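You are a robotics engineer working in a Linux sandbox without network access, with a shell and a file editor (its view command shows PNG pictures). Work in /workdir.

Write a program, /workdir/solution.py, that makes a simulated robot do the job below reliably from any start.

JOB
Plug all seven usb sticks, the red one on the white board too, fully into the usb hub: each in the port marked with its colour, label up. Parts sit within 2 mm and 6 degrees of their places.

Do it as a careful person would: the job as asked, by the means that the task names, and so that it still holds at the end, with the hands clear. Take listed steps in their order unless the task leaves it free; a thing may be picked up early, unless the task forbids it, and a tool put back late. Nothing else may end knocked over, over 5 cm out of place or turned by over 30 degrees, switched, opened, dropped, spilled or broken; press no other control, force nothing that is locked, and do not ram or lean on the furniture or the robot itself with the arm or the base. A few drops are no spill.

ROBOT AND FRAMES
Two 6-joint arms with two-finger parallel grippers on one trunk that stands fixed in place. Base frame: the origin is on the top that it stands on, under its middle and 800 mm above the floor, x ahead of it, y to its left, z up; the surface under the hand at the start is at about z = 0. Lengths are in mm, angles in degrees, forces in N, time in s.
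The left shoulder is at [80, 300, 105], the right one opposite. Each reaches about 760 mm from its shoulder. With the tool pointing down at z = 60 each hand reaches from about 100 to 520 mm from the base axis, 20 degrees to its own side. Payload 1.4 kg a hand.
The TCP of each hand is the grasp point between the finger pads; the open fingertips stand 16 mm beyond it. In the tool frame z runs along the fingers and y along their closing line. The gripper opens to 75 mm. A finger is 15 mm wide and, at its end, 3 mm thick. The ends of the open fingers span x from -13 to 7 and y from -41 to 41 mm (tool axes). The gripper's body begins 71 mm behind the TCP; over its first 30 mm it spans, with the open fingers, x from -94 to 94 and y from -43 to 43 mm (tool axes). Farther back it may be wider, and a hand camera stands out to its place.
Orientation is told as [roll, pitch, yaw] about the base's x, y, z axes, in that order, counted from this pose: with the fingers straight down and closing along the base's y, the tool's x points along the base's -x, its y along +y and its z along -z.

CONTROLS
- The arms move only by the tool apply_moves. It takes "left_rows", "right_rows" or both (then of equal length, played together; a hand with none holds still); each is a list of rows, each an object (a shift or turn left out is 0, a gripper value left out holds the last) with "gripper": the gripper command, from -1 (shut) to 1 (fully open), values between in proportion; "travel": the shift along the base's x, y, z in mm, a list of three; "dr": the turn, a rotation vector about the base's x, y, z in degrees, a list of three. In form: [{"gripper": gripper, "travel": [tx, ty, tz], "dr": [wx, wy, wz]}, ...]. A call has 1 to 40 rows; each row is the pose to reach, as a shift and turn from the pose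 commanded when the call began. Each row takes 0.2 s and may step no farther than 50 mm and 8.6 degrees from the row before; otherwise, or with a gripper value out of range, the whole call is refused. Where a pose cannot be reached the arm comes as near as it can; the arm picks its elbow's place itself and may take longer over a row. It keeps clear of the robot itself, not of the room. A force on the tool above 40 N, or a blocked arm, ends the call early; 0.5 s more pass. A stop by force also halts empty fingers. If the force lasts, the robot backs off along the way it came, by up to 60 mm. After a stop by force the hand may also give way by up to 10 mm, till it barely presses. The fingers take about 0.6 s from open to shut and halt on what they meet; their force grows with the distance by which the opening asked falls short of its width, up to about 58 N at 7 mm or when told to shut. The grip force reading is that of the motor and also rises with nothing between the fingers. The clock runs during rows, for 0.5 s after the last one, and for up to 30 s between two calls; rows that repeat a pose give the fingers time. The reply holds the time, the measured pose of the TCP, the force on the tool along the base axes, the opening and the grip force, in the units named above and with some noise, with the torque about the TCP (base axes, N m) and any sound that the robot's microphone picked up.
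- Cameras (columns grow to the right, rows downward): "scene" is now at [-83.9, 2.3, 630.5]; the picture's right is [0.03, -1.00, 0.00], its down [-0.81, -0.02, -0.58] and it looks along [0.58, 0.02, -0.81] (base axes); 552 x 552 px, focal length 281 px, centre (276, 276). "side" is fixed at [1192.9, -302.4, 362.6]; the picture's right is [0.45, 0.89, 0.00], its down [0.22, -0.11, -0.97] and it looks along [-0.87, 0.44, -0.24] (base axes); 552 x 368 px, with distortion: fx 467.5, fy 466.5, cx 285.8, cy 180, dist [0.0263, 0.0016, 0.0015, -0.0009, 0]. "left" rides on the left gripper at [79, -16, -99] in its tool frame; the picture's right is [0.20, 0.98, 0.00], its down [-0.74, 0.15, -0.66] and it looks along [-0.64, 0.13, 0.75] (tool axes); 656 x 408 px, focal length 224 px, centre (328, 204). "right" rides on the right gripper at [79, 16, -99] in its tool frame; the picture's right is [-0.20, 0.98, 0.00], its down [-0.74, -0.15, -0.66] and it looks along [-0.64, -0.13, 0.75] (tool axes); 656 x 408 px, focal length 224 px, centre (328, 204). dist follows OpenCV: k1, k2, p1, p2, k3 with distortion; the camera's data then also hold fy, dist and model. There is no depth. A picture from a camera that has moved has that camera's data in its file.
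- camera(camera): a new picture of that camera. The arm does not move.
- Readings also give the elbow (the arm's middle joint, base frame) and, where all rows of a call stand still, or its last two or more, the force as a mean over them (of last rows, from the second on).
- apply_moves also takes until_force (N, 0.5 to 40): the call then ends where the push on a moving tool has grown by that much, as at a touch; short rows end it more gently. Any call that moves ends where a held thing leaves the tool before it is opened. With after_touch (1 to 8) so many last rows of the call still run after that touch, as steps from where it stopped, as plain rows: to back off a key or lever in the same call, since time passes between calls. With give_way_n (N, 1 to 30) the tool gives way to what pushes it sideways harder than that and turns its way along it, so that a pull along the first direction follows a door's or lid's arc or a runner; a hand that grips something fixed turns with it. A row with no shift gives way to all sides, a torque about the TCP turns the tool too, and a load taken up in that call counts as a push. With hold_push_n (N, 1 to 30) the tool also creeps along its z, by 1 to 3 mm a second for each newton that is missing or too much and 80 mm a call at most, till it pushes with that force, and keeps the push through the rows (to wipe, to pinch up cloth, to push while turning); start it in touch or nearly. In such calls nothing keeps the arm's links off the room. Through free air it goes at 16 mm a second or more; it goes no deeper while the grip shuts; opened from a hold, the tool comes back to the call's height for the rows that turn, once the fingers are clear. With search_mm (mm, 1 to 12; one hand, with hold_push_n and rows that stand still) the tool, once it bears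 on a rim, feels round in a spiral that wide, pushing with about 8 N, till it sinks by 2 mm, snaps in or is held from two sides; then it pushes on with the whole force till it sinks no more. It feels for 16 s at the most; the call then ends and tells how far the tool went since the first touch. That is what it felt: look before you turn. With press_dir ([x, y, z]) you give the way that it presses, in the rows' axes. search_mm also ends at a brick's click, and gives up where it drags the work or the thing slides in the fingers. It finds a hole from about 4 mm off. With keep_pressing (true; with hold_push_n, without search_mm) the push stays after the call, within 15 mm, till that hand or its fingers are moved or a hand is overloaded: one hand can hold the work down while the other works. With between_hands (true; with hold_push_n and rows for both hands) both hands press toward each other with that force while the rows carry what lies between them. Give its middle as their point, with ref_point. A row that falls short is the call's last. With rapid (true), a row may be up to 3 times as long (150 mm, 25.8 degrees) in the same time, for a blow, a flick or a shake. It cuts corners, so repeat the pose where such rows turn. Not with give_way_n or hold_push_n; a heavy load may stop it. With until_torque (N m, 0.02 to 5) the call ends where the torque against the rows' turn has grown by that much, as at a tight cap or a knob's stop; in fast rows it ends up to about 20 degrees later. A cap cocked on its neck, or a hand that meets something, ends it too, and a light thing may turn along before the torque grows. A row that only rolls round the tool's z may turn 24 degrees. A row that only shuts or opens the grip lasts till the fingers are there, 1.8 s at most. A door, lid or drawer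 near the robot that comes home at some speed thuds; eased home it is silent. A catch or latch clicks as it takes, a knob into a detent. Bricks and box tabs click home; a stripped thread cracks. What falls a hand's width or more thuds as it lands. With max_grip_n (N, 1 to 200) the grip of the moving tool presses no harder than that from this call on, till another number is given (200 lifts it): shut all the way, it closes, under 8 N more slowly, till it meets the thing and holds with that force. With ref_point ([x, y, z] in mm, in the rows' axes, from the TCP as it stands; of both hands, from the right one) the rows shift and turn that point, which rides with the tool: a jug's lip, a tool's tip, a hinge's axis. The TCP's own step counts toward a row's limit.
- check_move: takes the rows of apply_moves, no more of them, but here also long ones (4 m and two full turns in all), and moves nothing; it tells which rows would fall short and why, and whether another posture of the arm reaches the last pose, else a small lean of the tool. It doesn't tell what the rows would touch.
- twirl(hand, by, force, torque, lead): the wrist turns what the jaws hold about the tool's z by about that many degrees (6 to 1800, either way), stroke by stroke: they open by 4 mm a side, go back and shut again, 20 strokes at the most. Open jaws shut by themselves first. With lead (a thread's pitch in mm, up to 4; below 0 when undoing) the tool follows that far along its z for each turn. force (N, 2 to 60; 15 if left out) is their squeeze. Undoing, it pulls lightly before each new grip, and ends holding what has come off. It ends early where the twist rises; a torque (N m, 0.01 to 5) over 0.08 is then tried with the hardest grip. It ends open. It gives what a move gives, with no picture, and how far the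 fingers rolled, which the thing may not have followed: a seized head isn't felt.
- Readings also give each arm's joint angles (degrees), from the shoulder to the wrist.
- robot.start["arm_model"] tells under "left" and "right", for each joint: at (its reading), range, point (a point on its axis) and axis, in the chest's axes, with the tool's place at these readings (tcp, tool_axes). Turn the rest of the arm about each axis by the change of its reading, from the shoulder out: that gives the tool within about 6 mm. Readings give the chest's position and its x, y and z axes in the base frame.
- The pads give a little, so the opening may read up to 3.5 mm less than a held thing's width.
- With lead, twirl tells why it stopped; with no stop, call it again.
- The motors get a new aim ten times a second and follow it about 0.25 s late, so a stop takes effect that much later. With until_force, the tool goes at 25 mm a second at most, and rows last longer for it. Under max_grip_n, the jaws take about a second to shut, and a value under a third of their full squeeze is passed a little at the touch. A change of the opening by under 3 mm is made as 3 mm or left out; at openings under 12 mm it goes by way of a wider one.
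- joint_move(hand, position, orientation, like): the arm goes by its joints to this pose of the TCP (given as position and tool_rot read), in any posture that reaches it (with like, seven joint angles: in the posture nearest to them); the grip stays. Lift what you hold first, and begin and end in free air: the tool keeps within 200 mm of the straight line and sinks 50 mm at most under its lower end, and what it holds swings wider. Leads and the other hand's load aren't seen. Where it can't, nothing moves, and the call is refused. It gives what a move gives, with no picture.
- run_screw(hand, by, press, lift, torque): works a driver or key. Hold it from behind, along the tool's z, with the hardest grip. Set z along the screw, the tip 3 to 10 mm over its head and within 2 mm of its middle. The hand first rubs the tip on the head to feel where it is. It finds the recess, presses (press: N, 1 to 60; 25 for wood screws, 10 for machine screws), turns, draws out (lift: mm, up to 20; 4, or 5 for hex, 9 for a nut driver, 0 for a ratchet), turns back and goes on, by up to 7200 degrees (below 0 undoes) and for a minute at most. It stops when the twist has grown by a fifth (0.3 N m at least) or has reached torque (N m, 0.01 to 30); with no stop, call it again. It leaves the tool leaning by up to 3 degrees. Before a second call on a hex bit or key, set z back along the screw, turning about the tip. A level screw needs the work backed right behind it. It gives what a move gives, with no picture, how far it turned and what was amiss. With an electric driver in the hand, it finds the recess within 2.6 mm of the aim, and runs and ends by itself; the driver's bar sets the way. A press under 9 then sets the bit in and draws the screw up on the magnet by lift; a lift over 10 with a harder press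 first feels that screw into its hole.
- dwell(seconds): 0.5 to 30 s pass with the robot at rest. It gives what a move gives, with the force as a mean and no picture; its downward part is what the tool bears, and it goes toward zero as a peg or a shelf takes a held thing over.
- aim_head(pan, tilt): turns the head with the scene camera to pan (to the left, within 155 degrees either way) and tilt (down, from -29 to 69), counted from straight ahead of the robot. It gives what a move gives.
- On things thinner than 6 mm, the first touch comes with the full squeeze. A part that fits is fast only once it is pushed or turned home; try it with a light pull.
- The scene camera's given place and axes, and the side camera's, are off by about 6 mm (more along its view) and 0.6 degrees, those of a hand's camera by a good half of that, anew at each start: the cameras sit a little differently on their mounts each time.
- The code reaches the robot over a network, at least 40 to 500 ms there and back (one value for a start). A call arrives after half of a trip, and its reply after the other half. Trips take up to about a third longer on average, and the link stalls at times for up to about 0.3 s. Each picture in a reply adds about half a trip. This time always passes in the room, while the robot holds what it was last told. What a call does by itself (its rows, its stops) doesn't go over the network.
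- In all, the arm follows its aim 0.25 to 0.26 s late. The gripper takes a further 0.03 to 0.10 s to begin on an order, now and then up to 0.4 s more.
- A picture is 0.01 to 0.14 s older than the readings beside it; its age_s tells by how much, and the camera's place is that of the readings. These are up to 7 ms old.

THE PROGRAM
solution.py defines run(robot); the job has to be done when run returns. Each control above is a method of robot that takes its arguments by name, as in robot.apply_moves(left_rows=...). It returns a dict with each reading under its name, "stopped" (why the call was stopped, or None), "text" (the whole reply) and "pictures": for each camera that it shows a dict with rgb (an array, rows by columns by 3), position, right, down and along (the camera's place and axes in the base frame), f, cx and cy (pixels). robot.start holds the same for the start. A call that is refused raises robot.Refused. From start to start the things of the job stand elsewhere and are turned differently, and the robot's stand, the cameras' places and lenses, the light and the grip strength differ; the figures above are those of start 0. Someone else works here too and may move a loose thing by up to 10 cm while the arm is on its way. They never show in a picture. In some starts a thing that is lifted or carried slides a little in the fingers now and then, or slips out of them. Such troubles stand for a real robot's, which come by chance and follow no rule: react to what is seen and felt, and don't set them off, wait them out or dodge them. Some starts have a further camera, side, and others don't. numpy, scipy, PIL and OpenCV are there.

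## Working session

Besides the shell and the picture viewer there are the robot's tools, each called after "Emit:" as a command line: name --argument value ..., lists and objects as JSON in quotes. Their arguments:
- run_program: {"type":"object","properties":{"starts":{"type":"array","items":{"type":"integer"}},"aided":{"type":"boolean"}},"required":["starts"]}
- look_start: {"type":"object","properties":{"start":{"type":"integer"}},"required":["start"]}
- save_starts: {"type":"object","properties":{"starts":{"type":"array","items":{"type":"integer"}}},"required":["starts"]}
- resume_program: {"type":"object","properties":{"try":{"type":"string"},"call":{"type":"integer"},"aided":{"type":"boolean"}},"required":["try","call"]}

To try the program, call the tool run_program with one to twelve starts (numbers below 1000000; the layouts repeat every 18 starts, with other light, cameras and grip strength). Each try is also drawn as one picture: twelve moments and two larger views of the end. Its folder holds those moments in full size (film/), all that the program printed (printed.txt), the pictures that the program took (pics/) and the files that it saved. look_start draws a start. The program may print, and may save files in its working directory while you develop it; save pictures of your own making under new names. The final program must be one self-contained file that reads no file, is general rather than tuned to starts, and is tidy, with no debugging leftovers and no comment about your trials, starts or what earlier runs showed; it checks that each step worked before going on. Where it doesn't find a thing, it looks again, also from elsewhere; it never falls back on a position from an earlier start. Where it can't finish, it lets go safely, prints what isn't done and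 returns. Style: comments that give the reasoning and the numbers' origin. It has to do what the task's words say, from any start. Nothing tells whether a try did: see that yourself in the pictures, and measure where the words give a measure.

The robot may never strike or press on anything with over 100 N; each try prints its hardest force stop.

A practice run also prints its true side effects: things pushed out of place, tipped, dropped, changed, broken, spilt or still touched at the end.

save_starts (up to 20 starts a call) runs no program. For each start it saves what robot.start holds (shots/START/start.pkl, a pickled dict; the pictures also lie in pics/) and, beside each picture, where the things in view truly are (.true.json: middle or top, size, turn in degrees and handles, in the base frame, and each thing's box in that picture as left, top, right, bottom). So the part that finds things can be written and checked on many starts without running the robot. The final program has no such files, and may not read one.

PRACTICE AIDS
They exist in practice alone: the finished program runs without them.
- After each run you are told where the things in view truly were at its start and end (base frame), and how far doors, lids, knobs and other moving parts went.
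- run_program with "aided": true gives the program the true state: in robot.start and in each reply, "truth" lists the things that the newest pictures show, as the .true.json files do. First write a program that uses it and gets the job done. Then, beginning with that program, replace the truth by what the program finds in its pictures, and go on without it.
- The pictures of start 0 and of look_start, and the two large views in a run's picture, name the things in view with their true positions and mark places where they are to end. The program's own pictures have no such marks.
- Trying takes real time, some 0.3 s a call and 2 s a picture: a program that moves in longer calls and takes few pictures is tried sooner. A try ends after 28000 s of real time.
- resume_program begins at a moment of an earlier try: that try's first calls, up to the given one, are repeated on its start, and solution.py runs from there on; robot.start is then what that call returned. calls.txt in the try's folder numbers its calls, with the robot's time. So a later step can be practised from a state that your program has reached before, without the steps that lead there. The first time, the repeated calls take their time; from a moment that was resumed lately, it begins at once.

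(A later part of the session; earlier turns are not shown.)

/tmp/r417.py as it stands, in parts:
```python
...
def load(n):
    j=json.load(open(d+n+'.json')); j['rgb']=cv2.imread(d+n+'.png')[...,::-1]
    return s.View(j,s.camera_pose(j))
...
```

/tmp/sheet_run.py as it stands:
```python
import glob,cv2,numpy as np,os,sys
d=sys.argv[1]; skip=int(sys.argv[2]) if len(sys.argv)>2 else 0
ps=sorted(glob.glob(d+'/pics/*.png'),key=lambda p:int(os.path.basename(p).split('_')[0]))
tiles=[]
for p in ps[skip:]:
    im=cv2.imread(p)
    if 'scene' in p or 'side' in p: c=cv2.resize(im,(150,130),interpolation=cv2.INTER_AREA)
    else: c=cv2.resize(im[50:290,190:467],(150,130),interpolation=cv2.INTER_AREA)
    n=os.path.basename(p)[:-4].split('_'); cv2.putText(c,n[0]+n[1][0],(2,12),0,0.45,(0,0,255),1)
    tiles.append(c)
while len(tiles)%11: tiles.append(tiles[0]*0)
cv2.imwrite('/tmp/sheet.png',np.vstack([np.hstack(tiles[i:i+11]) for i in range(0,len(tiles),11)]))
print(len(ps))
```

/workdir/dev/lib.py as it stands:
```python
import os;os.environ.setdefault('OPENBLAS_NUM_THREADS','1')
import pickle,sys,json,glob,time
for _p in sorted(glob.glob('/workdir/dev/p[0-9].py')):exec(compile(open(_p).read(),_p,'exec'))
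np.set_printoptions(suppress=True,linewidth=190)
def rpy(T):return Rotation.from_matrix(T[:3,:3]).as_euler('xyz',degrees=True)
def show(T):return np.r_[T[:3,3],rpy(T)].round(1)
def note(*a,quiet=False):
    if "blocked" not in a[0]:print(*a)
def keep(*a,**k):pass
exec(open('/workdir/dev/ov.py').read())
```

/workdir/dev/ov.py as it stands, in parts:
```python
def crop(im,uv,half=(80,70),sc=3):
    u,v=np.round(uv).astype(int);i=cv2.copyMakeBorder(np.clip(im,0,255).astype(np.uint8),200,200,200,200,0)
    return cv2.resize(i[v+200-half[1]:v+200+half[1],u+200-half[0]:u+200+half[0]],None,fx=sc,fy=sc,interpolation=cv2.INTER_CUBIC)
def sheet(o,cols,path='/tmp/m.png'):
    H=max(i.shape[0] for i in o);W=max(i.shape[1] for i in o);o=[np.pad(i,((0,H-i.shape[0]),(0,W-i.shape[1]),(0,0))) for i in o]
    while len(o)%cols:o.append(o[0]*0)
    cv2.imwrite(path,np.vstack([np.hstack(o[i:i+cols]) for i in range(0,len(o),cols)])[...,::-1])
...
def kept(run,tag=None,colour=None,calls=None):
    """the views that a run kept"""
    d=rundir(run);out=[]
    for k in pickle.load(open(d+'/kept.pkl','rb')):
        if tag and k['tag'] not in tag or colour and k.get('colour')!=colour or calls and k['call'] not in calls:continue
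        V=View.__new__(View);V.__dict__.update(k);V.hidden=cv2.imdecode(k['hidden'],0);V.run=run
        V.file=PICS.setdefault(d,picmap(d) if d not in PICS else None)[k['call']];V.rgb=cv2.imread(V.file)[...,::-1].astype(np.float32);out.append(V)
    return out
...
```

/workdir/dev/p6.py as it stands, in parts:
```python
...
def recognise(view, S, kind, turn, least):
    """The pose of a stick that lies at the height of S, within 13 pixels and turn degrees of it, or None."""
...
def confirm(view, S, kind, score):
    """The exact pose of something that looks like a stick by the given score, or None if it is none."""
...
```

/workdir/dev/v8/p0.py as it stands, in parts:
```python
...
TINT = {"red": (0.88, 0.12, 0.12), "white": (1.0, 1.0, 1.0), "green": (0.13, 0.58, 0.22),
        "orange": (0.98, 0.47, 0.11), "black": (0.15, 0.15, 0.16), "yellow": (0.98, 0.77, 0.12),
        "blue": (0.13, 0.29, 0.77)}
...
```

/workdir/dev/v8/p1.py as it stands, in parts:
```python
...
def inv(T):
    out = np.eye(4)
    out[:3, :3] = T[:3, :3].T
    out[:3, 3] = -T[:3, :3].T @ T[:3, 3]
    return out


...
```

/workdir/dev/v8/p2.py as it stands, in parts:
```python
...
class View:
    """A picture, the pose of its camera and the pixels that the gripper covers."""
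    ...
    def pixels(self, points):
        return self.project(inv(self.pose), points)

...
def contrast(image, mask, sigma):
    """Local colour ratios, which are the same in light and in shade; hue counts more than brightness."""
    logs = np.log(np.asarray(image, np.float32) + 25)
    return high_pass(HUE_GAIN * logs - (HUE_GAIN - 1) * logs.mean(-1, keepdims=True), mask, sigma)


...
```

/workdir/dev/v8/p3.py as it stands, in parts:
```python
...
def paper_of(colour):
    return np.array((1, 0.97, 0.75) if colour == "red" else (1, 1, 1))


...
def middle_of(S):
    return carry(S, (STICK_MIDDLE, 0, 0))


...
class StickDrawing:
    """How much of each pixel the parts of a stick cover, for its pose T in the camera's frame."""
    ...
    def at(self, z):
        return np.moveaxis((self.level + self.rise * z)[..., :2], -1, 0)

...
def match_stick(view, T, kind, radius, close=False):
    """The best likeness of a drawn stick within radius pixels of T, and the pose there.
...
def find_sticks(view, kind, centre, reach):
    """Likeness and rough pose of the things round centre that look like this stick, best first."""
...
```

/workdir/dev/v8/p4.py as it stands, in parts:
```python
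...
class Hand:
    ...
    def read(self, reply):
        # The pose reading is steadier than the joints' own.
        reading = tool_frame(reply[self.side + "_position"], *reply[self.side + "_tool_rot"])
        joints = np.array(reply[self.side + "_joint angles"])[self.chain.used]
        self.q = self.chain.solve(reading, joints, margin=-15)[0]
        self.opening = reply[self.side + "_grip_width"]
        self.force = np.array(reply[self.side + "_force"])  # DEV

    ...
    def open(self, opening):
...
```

```bash
cd /workdir; cat > /tmp/t65.py <<'E'
exec(open('/workdir/dev/lib.py').read())
def note(*a,**k):pass
cv2.setNumThreads(1)
if not os.path.exists('/tmp/W.pkl'):
    runs=[os.path.basename(os.path.dirname(f)) for f in sorted(glob.glob('/workdir/runs/0*/kept.pkl')) if f.split('/')[3][:3]>='029']
    out=[]
    for run in runs:
        Vs=kept(run)
        lv={s:np.percentile([np.median(W.rgb[:180,200:460].mean(-1)) for W in Vs if W.file[-8:]==s][::2] or [200],80) for s in('left.png','ight.png')}
        for V in Vs:
            if V.tag in('spot','inspect') and V.colour=='white' and (V.tag=='inspect' or V.S[2,3]<35):
                if V.tag=='inspect':r=recognise(V,V.S,'white',4,.38)
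                else:r=next((f for sc,S in find_sticks(V,'white',middle_of(V.S),125) if sc>.52 and (f:=confirm(V,S,'white',sc)) is not None),None)
                if r is not None:out.append(dict({k:v for k,v in V.__dict__.items() if k not in('truth',)},rgb=V.rgb.astype(np.uint8),true=r,level=lv[V.file[-8:]]))
    pickle.dump(out,open('/tmp/W.pkl','wb'))
D=pickle.load(open('/tmp/W.pkl','rb'));print(len(D),sum(d['tag']=='spot' for d in D))
def mk(d,target):
    V=View.__new__(View);V.__dict__.update(d);V.rgb=np.minimum(d['rgb']*(1 if target is None else target/d['level']),255).round().astype(np.float32);return V
o=[crop(mk(d,265).rgb,mk(d,265).pixels(middle_of(d['true'])),(40,40),2) for d in D if d['tag']=='spot'][:40]
sheet(o,10)
G=[1]
def template(self, sigma):
    tint = np.array(TINT[self.colour])
    shadow = 0.3 * np.exp(-np.maximum(self.outline, 0) / 2.5)
    image = (0.6 * self.body + 0.4 * self.top - 0.7 * self.hole)[..., None] * tint
    image += self.label[..., None] * (paper_of(self.colour) - tint)
    greys = 0.85 * self.ground * (1 - shadow) - self.text + 0.6 * self.plug - 0.5 * self.windows
    weights = (self.outline < 4) * np.where(self.at(0)[0] < -0.5, 1, 0.15 if self.colour == "white" else 1)
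    return (contrast(170 * np.clip(G[0]*(image + greys[..., None]), 0,1), np.ones(weights.shape), sigma),weights.astype(np.float32))
StickDrawing.template=template
for target in (None,265,300):
    for G[0] in (1,1.15,1.3,1.45):
        r={'spot':[],'inspect':[]}
        for d in D:
            V=mk(d,target);T=inv(V.pose)@d['true'];r[d['tag']].append((match_stick(V,T,'white',2)[0],match_stick(V,T,'white',2,True)[0]))
        print(target,G[0],'spot score',np.percentile(np.array(r['spot'])[:,0],(0,10,50)).round(2),'close',np.percentile(np.array(r['spot'])[:,1],(0,10,50)).round(2),'inspect close',np.percentile(np.array(r['inspect'])[:,1],(0,10,50)).round(2))
E
timeout 570 python3 /tmp/t65.py
```

```text
Traceback (most recent call last):
  File "/tmp/t65.py", line 16, in <module>
    D=pickle.load(open('/tmp/W.pkl','rb'));print(len(D),sum(d['tag']=='spot' for d in D))
                                                        ~~~^^^^^^^^^^^^^^^^^^^^^^^^^^^^^
  File "/tmp/t65.py", line 16, in <genexpr>
    D=pickle.load(open('/tmp/W.pkl','rb'));print(len(D),sum(d['tag']=='spot' for d in D))
                                                            ~^^^^^^^
TypeError: list indices must be integers or slices, not str
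```

View /tmp/m.png

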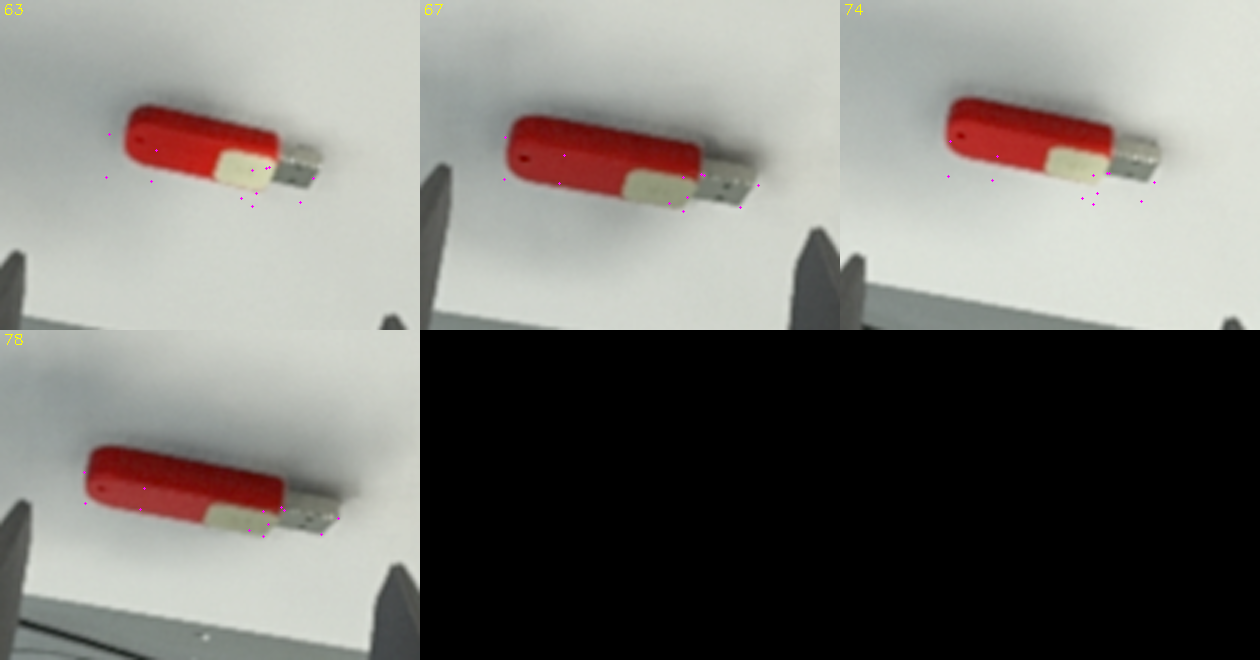

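```bash
cd /workdir; sed -i 's#/tmp/W.pkl#/tmp/White65.pkl#g' /tmp/t65.py; timeout 570 python3 /tmp/t65.py
```

```text
135 43
None 1 spot score [0.6  0.74 0.83] close [0.53 0.62 0.73] inspect close [0.46 0.58 0.72]
None 1.15 spot score [0.49 0.66 0.75] close [0.45 0.59 0.68] inspect close [0.46 0.54 0.69]
None 1.3 spot score [0.26 0.38 0.48] close [0.22 0.36 0.48] inspect close [0.18 0.27 0.51]
None 1.45 spot score [0.09 0.13 0.17] close [0.01 0.08 0.14] inspect close [0.01 0.02 0.26]
265 1 spot score [0.46 0.55 0.76] close [0.14 0.33 0.68] inspect close [0.36 0.55 0.7 ]
265 1.15 spot score [0.45 0.62 0.71] close [0.15 0.42 0.66] inspect close [0.4  0.52 0.67]
265 1.3 spot score [0.25 0.38 0.5 ] close [0.22 0.33 0.49] inspect close [0.19 0.29 0.5 ]
265 1.45 spot score [0.09 0.14 0.2 ] close [0.01 0.08 0.17] inspect close [0.01 0.02 0.26]
300 1 spot score [0.18 0.3  0.64] close [0.06 0.14 0.58] inspect close [0.15 0.36 0.65]
300 1.15 spot score [0.27 0.44 0.64] close [0.06 0.17 0.63] inspect close [0.18 0.45 0.64]
300 1.3 spot score [0.26 0.41 0.5 ] close [0.09 0.25 0.5 ] inspect close [0.22 0.32 0.5 ]
300 1.45 spot score [0.1  0.16 0.23] close [0.01 0.1  0.2 ] inspect close [0.01 0.03 0.28]
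```

View /tmp/m.png

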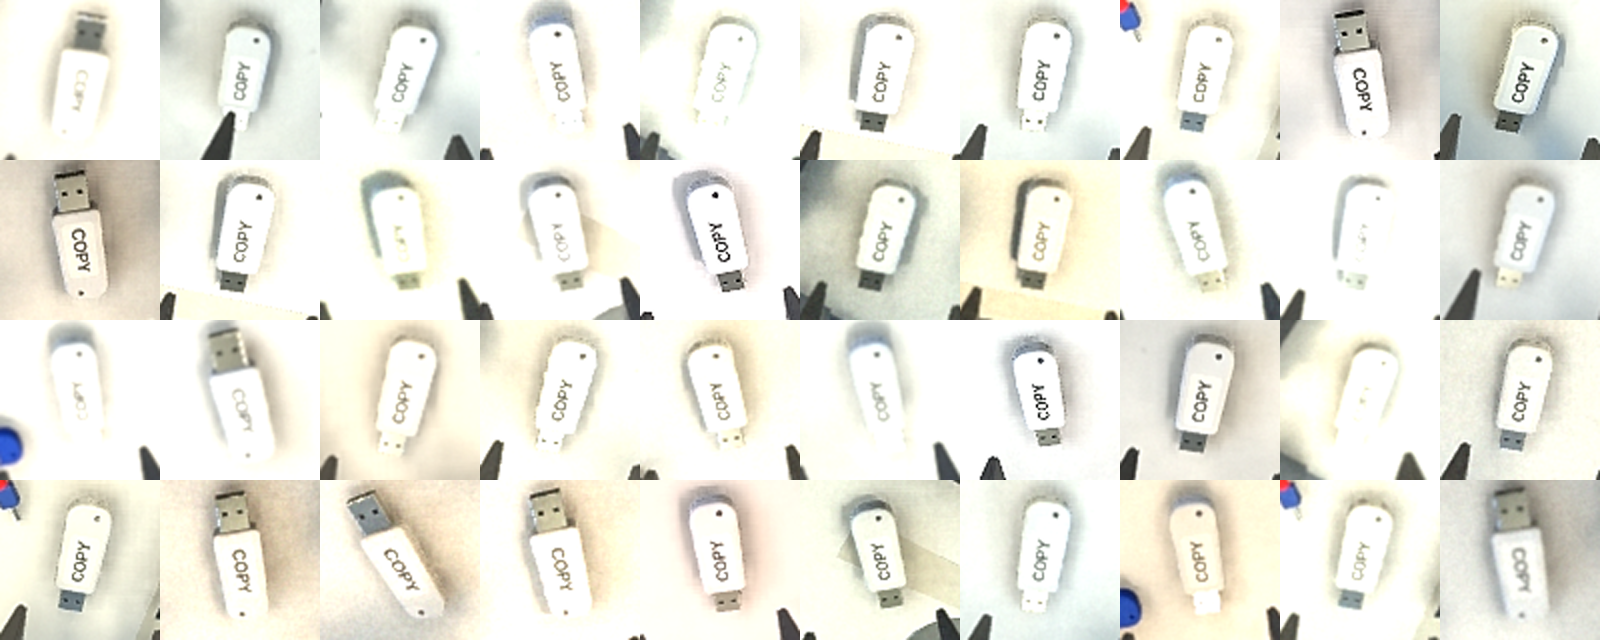

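```bash
cd /workdir; python3 /tmp/sheet_run.py runs/033_start410 30; cp /tmp/sheet.png /tmp/s410.png; python3 /tmp/sheet_run.py runs/034_start430 30; cp /tmp/sheet.png /tmp/s430.png; python3 /tmp/sheet_run.py runs/034_start416 30; cp /tmp/sheet.png /tmp/s416.png; for d in runs/03[34]_start*; do echo -n "${d: -3}:$(grep -c camera $d/calls.txt)/$(ls $d/pics | grep -c scene.png) "; done
```

```text
95
100
83
400:74/3 401:80/3 402:73/3 403:80/3 404:83/3 405:74/3 406:79/3 407:82/3 408:71/3 409:77/3 410:91/3 411:78/3 412:84/3 413:81/3 414:74/3 415:77/3 416:79/3 417:129/6 430:96/4 431:79/3 432:74/3 433:82/3 434:80/3 435:82/3 
```

View /tmp/s410.png

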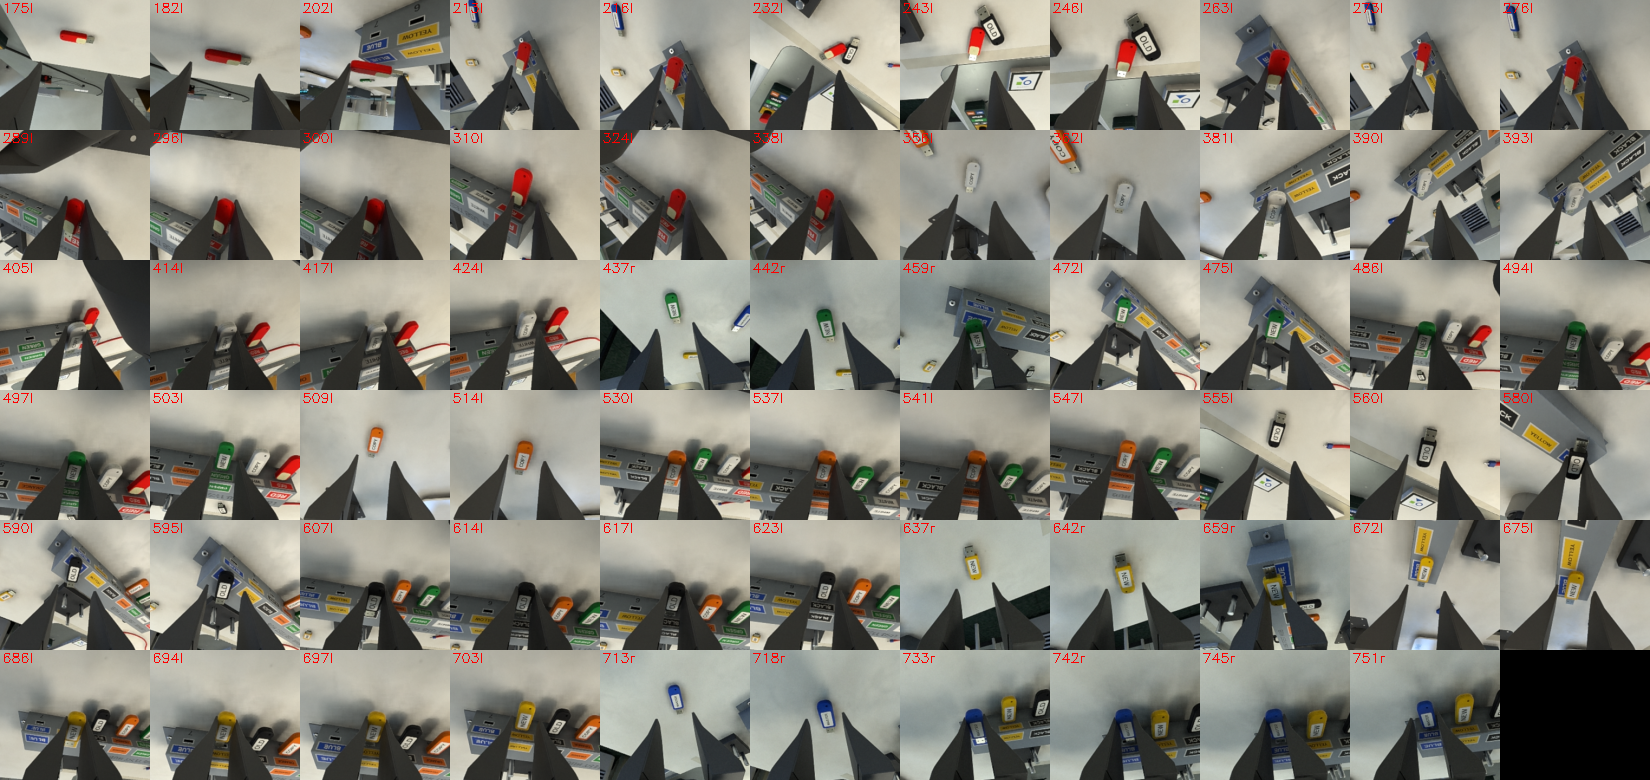

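View /tmp/s430.png

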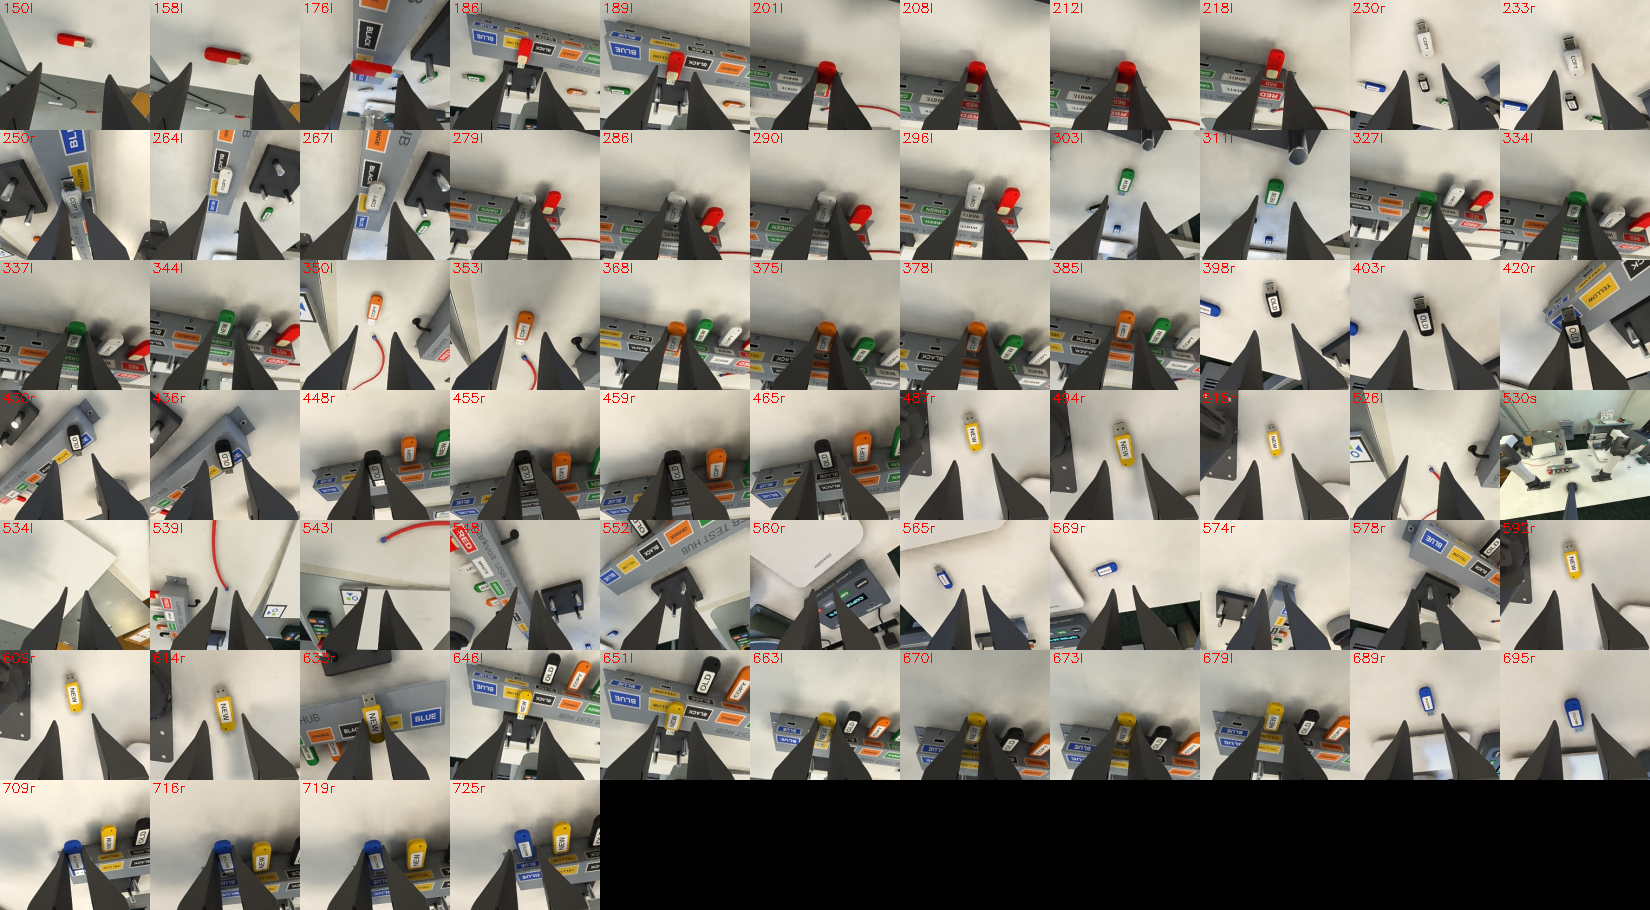

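```bash
cd /workdir; python3 - <<'E'
import glob,os,json
d='runs/034_start430'
calls=[l.split() for l in open(d+'/calls.txt')]
cams=[c for c in calls if c[3]=='camera']
ps=sorted([p for p in glob.glob(d+'/pics/*.png') if not os.path.basename(p).startswith('000')],key=lambda p:int(os.path.basename(p).split('_')[0]))
m={os.path.basename(p)[:-4]:int(c[0]) for p,c in zip(ps,cams)}
a,b=m['465_right'],m['526_left']
inv={v:k for k,v in m.items()}
print(' '.join('%s:%s%s'%(c[0],c[3][0:2],'(%s)'%inv[int(c[0])] if int(c[0]) in inv else '@'+c[1] if c[3][0]=='a' else '') for c in calls[a:b]))
for n in('487_right','494_right','518_right','592_right','609_right','614_right'):print(n,json.load(open(d+'/pics/'+n+'.json'))['position'])
E
sed -n 876,1062p solution.py
```

```text
423:ch 424:ch 425:ch 426:ch 427:ch 428:ch 429:ch 430:ch 431:ap@697.8 432:ch 433:ch 434:ch 435:ch 436:ch 437:ch 438:ch 439:ch 440:ch 441:ch 442:ap@704.8 443:ap@705.8 444:ca(487_right) 445:ch 446:ap@708.7 447:ch 448:ap@709.6 449:ch 450:ap@710.5 451:ca(494_right) 452:ch 453:ap@712.1 454:ap@712.9 455:ch 456:ap@715.8 457:ap@716.6 458:ap@717.4 459:ap@718.4 460:ch 461:ap@720.0 462:ch 463:ch 464:ch 465:ch 466:ch 467:ch 468:ch 469:ch 470:ch 471:ch 472:ch 473:ap@727.5 474:ca(518_right) 475:ch 476:ch 477:ch 478:ap@735.6 479:ch 480:ap@742.4 481:ap@743.4 482:ca(526_left)
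487_right [165.2, -246.9, 190.8]
494_right [162.7, -242.9, 149.9]
518_right [177.2, -270.3, 229.2]
592_right [166.0, -247.4, 197.0]
609_right [176.7, -283.9, 199.2]
614_right [171.4, -270.3, 154.7]
    def line(self, T, step=30.0, start=None):
        """The path along a straight line to T, in steps of at most step mm."""
        start = self.aim if start is None else start
        first = self.true_pose(start)
        way = gap(T, first)
        count = int(max(np.linalg.norm(way[:3]) / step, np.linalg.norm(way[3:]) / 7)) + 1
        return self.joints_for(np.array([moved(first, way * k / count) for k in range(1, count + 1)]), start)[0]

    def swing(self, start, end):
        """The path by the joints between two postures, lifted where it would dip."""
        share = np.linspace(0, 1, int(np.abs(end - start).max() / 6) + 2)[1:, None]
        path = start + share * (end - start)
        poses = self.true_pose(path)
        heights = self.true_pose(np.array([start, end]))[:, 2, 3]
        poses[:, 2, 3] = np.maximum(poses[:, 2, 3], min(heights.max(), CARRY_HEIGHT) * 4 * (share * (1 - share))[:, 0]
                                    + heights.min() * (1 - 2 * share[:, 0]) ** 2)
        return self.joints_for(poses, path)[0]

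    def ways_up(self, q):
        """Pairs of paths, up from the posture q and on to where the arm can swing round freely."""
        T = self.true_pose(q)
        # That is at middle reach and well away from the trunk, which stands 100 degrees inward.
        bearing = self.outward * self.chain.axes[0, 2] * q[0]
        is_free = bearing > -46 and 200 < np.linalg.norm(T[:2, 3] - self.chain.foot) < 440
        free = np.r_[self.joints_for(self.at_station(max(bearing, -45), 330, CARRY_HEIGHT + 15))[0][:5], q[5]]
        # Close to its own foot the arm cannot rise so high; there it is enough to clear the hub.
        for rise in sorted({max(0.0, height - T[2, 3]) for height in (CARRY_HEIGHT, HUB_SIZE[2] + 24)}, reverse=True):
            for top in (raised(T, rise), back(T, rise / max(0.7, -T[2, 2])))[:1 + (rise > 5)]:
                up = np.vstack([q, self.line(top, start=q)])
                yield up, up[-1:] if is_free else np.vstack([up[-1], self.swing(up[-1], free)])

    def way_out(self):
        """The first of the ways up that the robot can follow from here, or else what it can of the last."""
        if self.known_way is None or self.known_way[0] is not self.aim:
            for path in map(np.vstack, self.ways_up(self.aim)):
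                reached = self.reaches(path)
                if reached[1:].all():
                    break
            reached[-1] = True
            self.known_way = self.aim, path[reached]
        return self.known_way[1]

    def route(self, T, then=()):
        """Paths over everything on the table and down to T, or None if the robot cannot follow any.

        The path then must also be in reach from there.
        """
        goal, miss = self.joints_for(T)
        if miss > 15:
            return None
        out = self.way_out()
        for up, aside in self.ways_up(goal):
            across = self.swing(out[-1], aside[-1])
            # The robot checks 40 rows at a time, so the parts in the air are thinned.
            ending = np.vstack([thinned(aside[::-1], 14), up[::-1], *then])
            lead_in = thinned(np.vstack([out, across]), 38 - len(ending))
            reached = self.reaches(np.vstack([lead_in, ending]))[-len(ending):]
            if reached.all():
                return np.vstack([out, across, aside[::-1]]), up[::-1]
            if not reached[-1 - len(then):].all():
                break
        return None

    def rows(self, path):
        start, poses = self.chain.forward(self.command)[0], self.chain.forward(path)[0]
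        steps = [gap(T, start) for T in poses]
        # A turn past 180 degrees must be told as such, not as a smaller one the other way round.
        for last, step in zip(steps, steps[1:]):
            if np.linalg.norm(step[3:] - last[3:]) > 180:
                step[3:] *= 1 - 360 / np.linalg.norm(step[3:])
        return [{"travel": step[:3].tolist(), "dr": step[3:].tolist()} for step in steps]

    def reaches(self, path):
        """Asks the robot which rows of a path it reaches without meeting itself."""
        try:
            text = self.robot.check_move(**{self.side + "_rows": self.rows(path)})["text"]
        except self.robot.Refused:
            return np.zeros(len(path), bool)
        short = re.search(r"fall short: row ([\d, ]+)", text)
        return ~np.isin(np.arange(len(path)) + 1, [int(k) for k in short[1].split(",")] if short else [])

    def follow(self, path, opening=None, **options):
        """Plays a path, in rows that keep well within the robot's 50 mm and 8.6 degrees."""
        path, commands = np.atleast_2d(path), [self.command]
        for q in path + self.trim:
            poses = self.chain.forward(np.linspace(commands[-1], q, 5))[0]
            steps = np.array([gap(b, a) for a, b in zip(poses, poses[1:])])
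            effort = (np.linalg.norm(steps.reshape(4, 2, 3), axis=2) / (45, 7.5)).max()
            commands += list(np.linspace(commands[-1], q, int(4 * effort) + 2)[1:])
        commands = np.array(commands[1:])
        while len(commands):
            rows = self.rows(commands[:40])
            # Rotation vectors are ambiguous near half a turn, so a call ends well before that.
            count = next((k for k, row in enumerate(rows) if np.linalg.norm(row["dr"]) > 110), len(rows))
            if opening is not None:
                rows[0]["gripper"] = float(np.clip(opening / 37.5 - 1, -1, 1))
            try:
                reply = self.robot.apply_moves(**{self.side + "_rows": rows[:count]}, **options)
            except self.robot.Refused as refusal:
                raise Trouble(str(refusal)) from refusal
            self.read(reply)
            if reply["stopped"]:
                self.start_afresh()
                raise Trouble(reply["stopped"])
            short = re.search(r"out of reach.*?row (\d+).*?short by ([\d.]+) mm", reply["text"])
            if short and float(short[2]) <= 6:
                # The call ends at that row, and the robot counts on from as far as it got on the way there.
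                ends = np.vstack([self.command, commands])[int(short[1]) - 1:][:2]
                length = np.linalg.norm(np.diff(self.chain.forward(ends)[0][:, :3, 3], axis=0))
                self.command = ends[1] + (ends[0] - ends[1]) * float(short[2]) / max(length, float(short[2]), 0.1)
                self.aim = self.command - self.trim
                return
            if "out of reach" in reply["text"]:
                self.start_afresh()
                return
            self.command, commands = commands[count - 1], commands[count:]
        self.aim = path[-1]

    def creep(self, path):
        """Plays a path nearby without the rows that are out of reach, as such a row would end it."""
        reached = np.concatenate([self.reaches(part + self.trim) for part in np.array_split(path, len(path) // 40 + 1)])
        if reached.any():
            self.follow(path[reached])

    def travel(self, T, opening=None):
        paths = self.route(T)
        if paths is None:
            raise Trouble("there is no way for the arm")
        over, down = paths
        self.trim = np.zeros(6)
        self.follow(np.vstack([over, over[-1] + WIGGLE]), opening)
        if self.distance_to(over[-1]) > 4:
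            # It may still be swinging.
            self.follow(np.vstack([[over[-1]] * 4, over[-1] + WIGGLE]))
        # Up here the arm is free, so it stands where it is commanded.
        self.start_afresh()
        if self.distance_to(over[-1]) > 25:
            raise Trouble("the arm was held up on its way")
        if np.abs(down - self.q).max() > 1.5:
            self.follow(down)

    def glide(self, T, step):
        """Goes straight to T and works the joints through their friction there."""
        path = self.line(T, step)
        self.creep(np.vstack([path[:-1], path[-1] + WIGGLE]))

    def settle(self, T, step=15.0, tolerance=1.2):
        """Goes to T through free air and trims what is left, up to the width of the joints' friction."""
        for _ in range(3):
            self.glide(T, step)
            self.trim = np.clip(self.trim + 0.7 * (self.aim - self.q), -0.6, 0.6)
            miss = np.linalg.norm(gap(T, self.pose)[:3])
            if miss < tolerance:
                return
        # At full stretch, friction alone can leave the hand 6 mm off.
        if miss > 9:
            raise Trouble("the hand does not get to its place")

    def lead(self, q, point, force):
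        """How far the aims must lead the joints q to exert a force on a point, the tool staying as it is."""
        _, points, axes = self.chain.forward(q + self.bend(q))
        return YIELD * (axes * np.cross(point - points, force[..., None, :])).sum(-1) / 1000

    def close(self, limits):
        for limit in limits:
            self.follow(self.aim, 0, max_grip_n=limit)

    def open(self, opening):
        self.held = None
        for _ in range(3):
            # The call may be stopped as the stick leaves the fingers.
            with contextlib.suppress(Trouble):
                self.follow(self.aim, opening)
            if self.opening > opening - 5:
                return

    def park(self):
        """Goes out to the arm's own side, clear of the other arm; tells whether it had to move."""
        T = self.at_station(20, 330, 130)
        away = np.linalg.norm(gap(T, self.pose)[:3]) > 30
        if away:
            try:
                self.travel(T)
            except Trouble:
                # From where it was stopped, the way is planned anew.
                self.travel(T)
        return away
```

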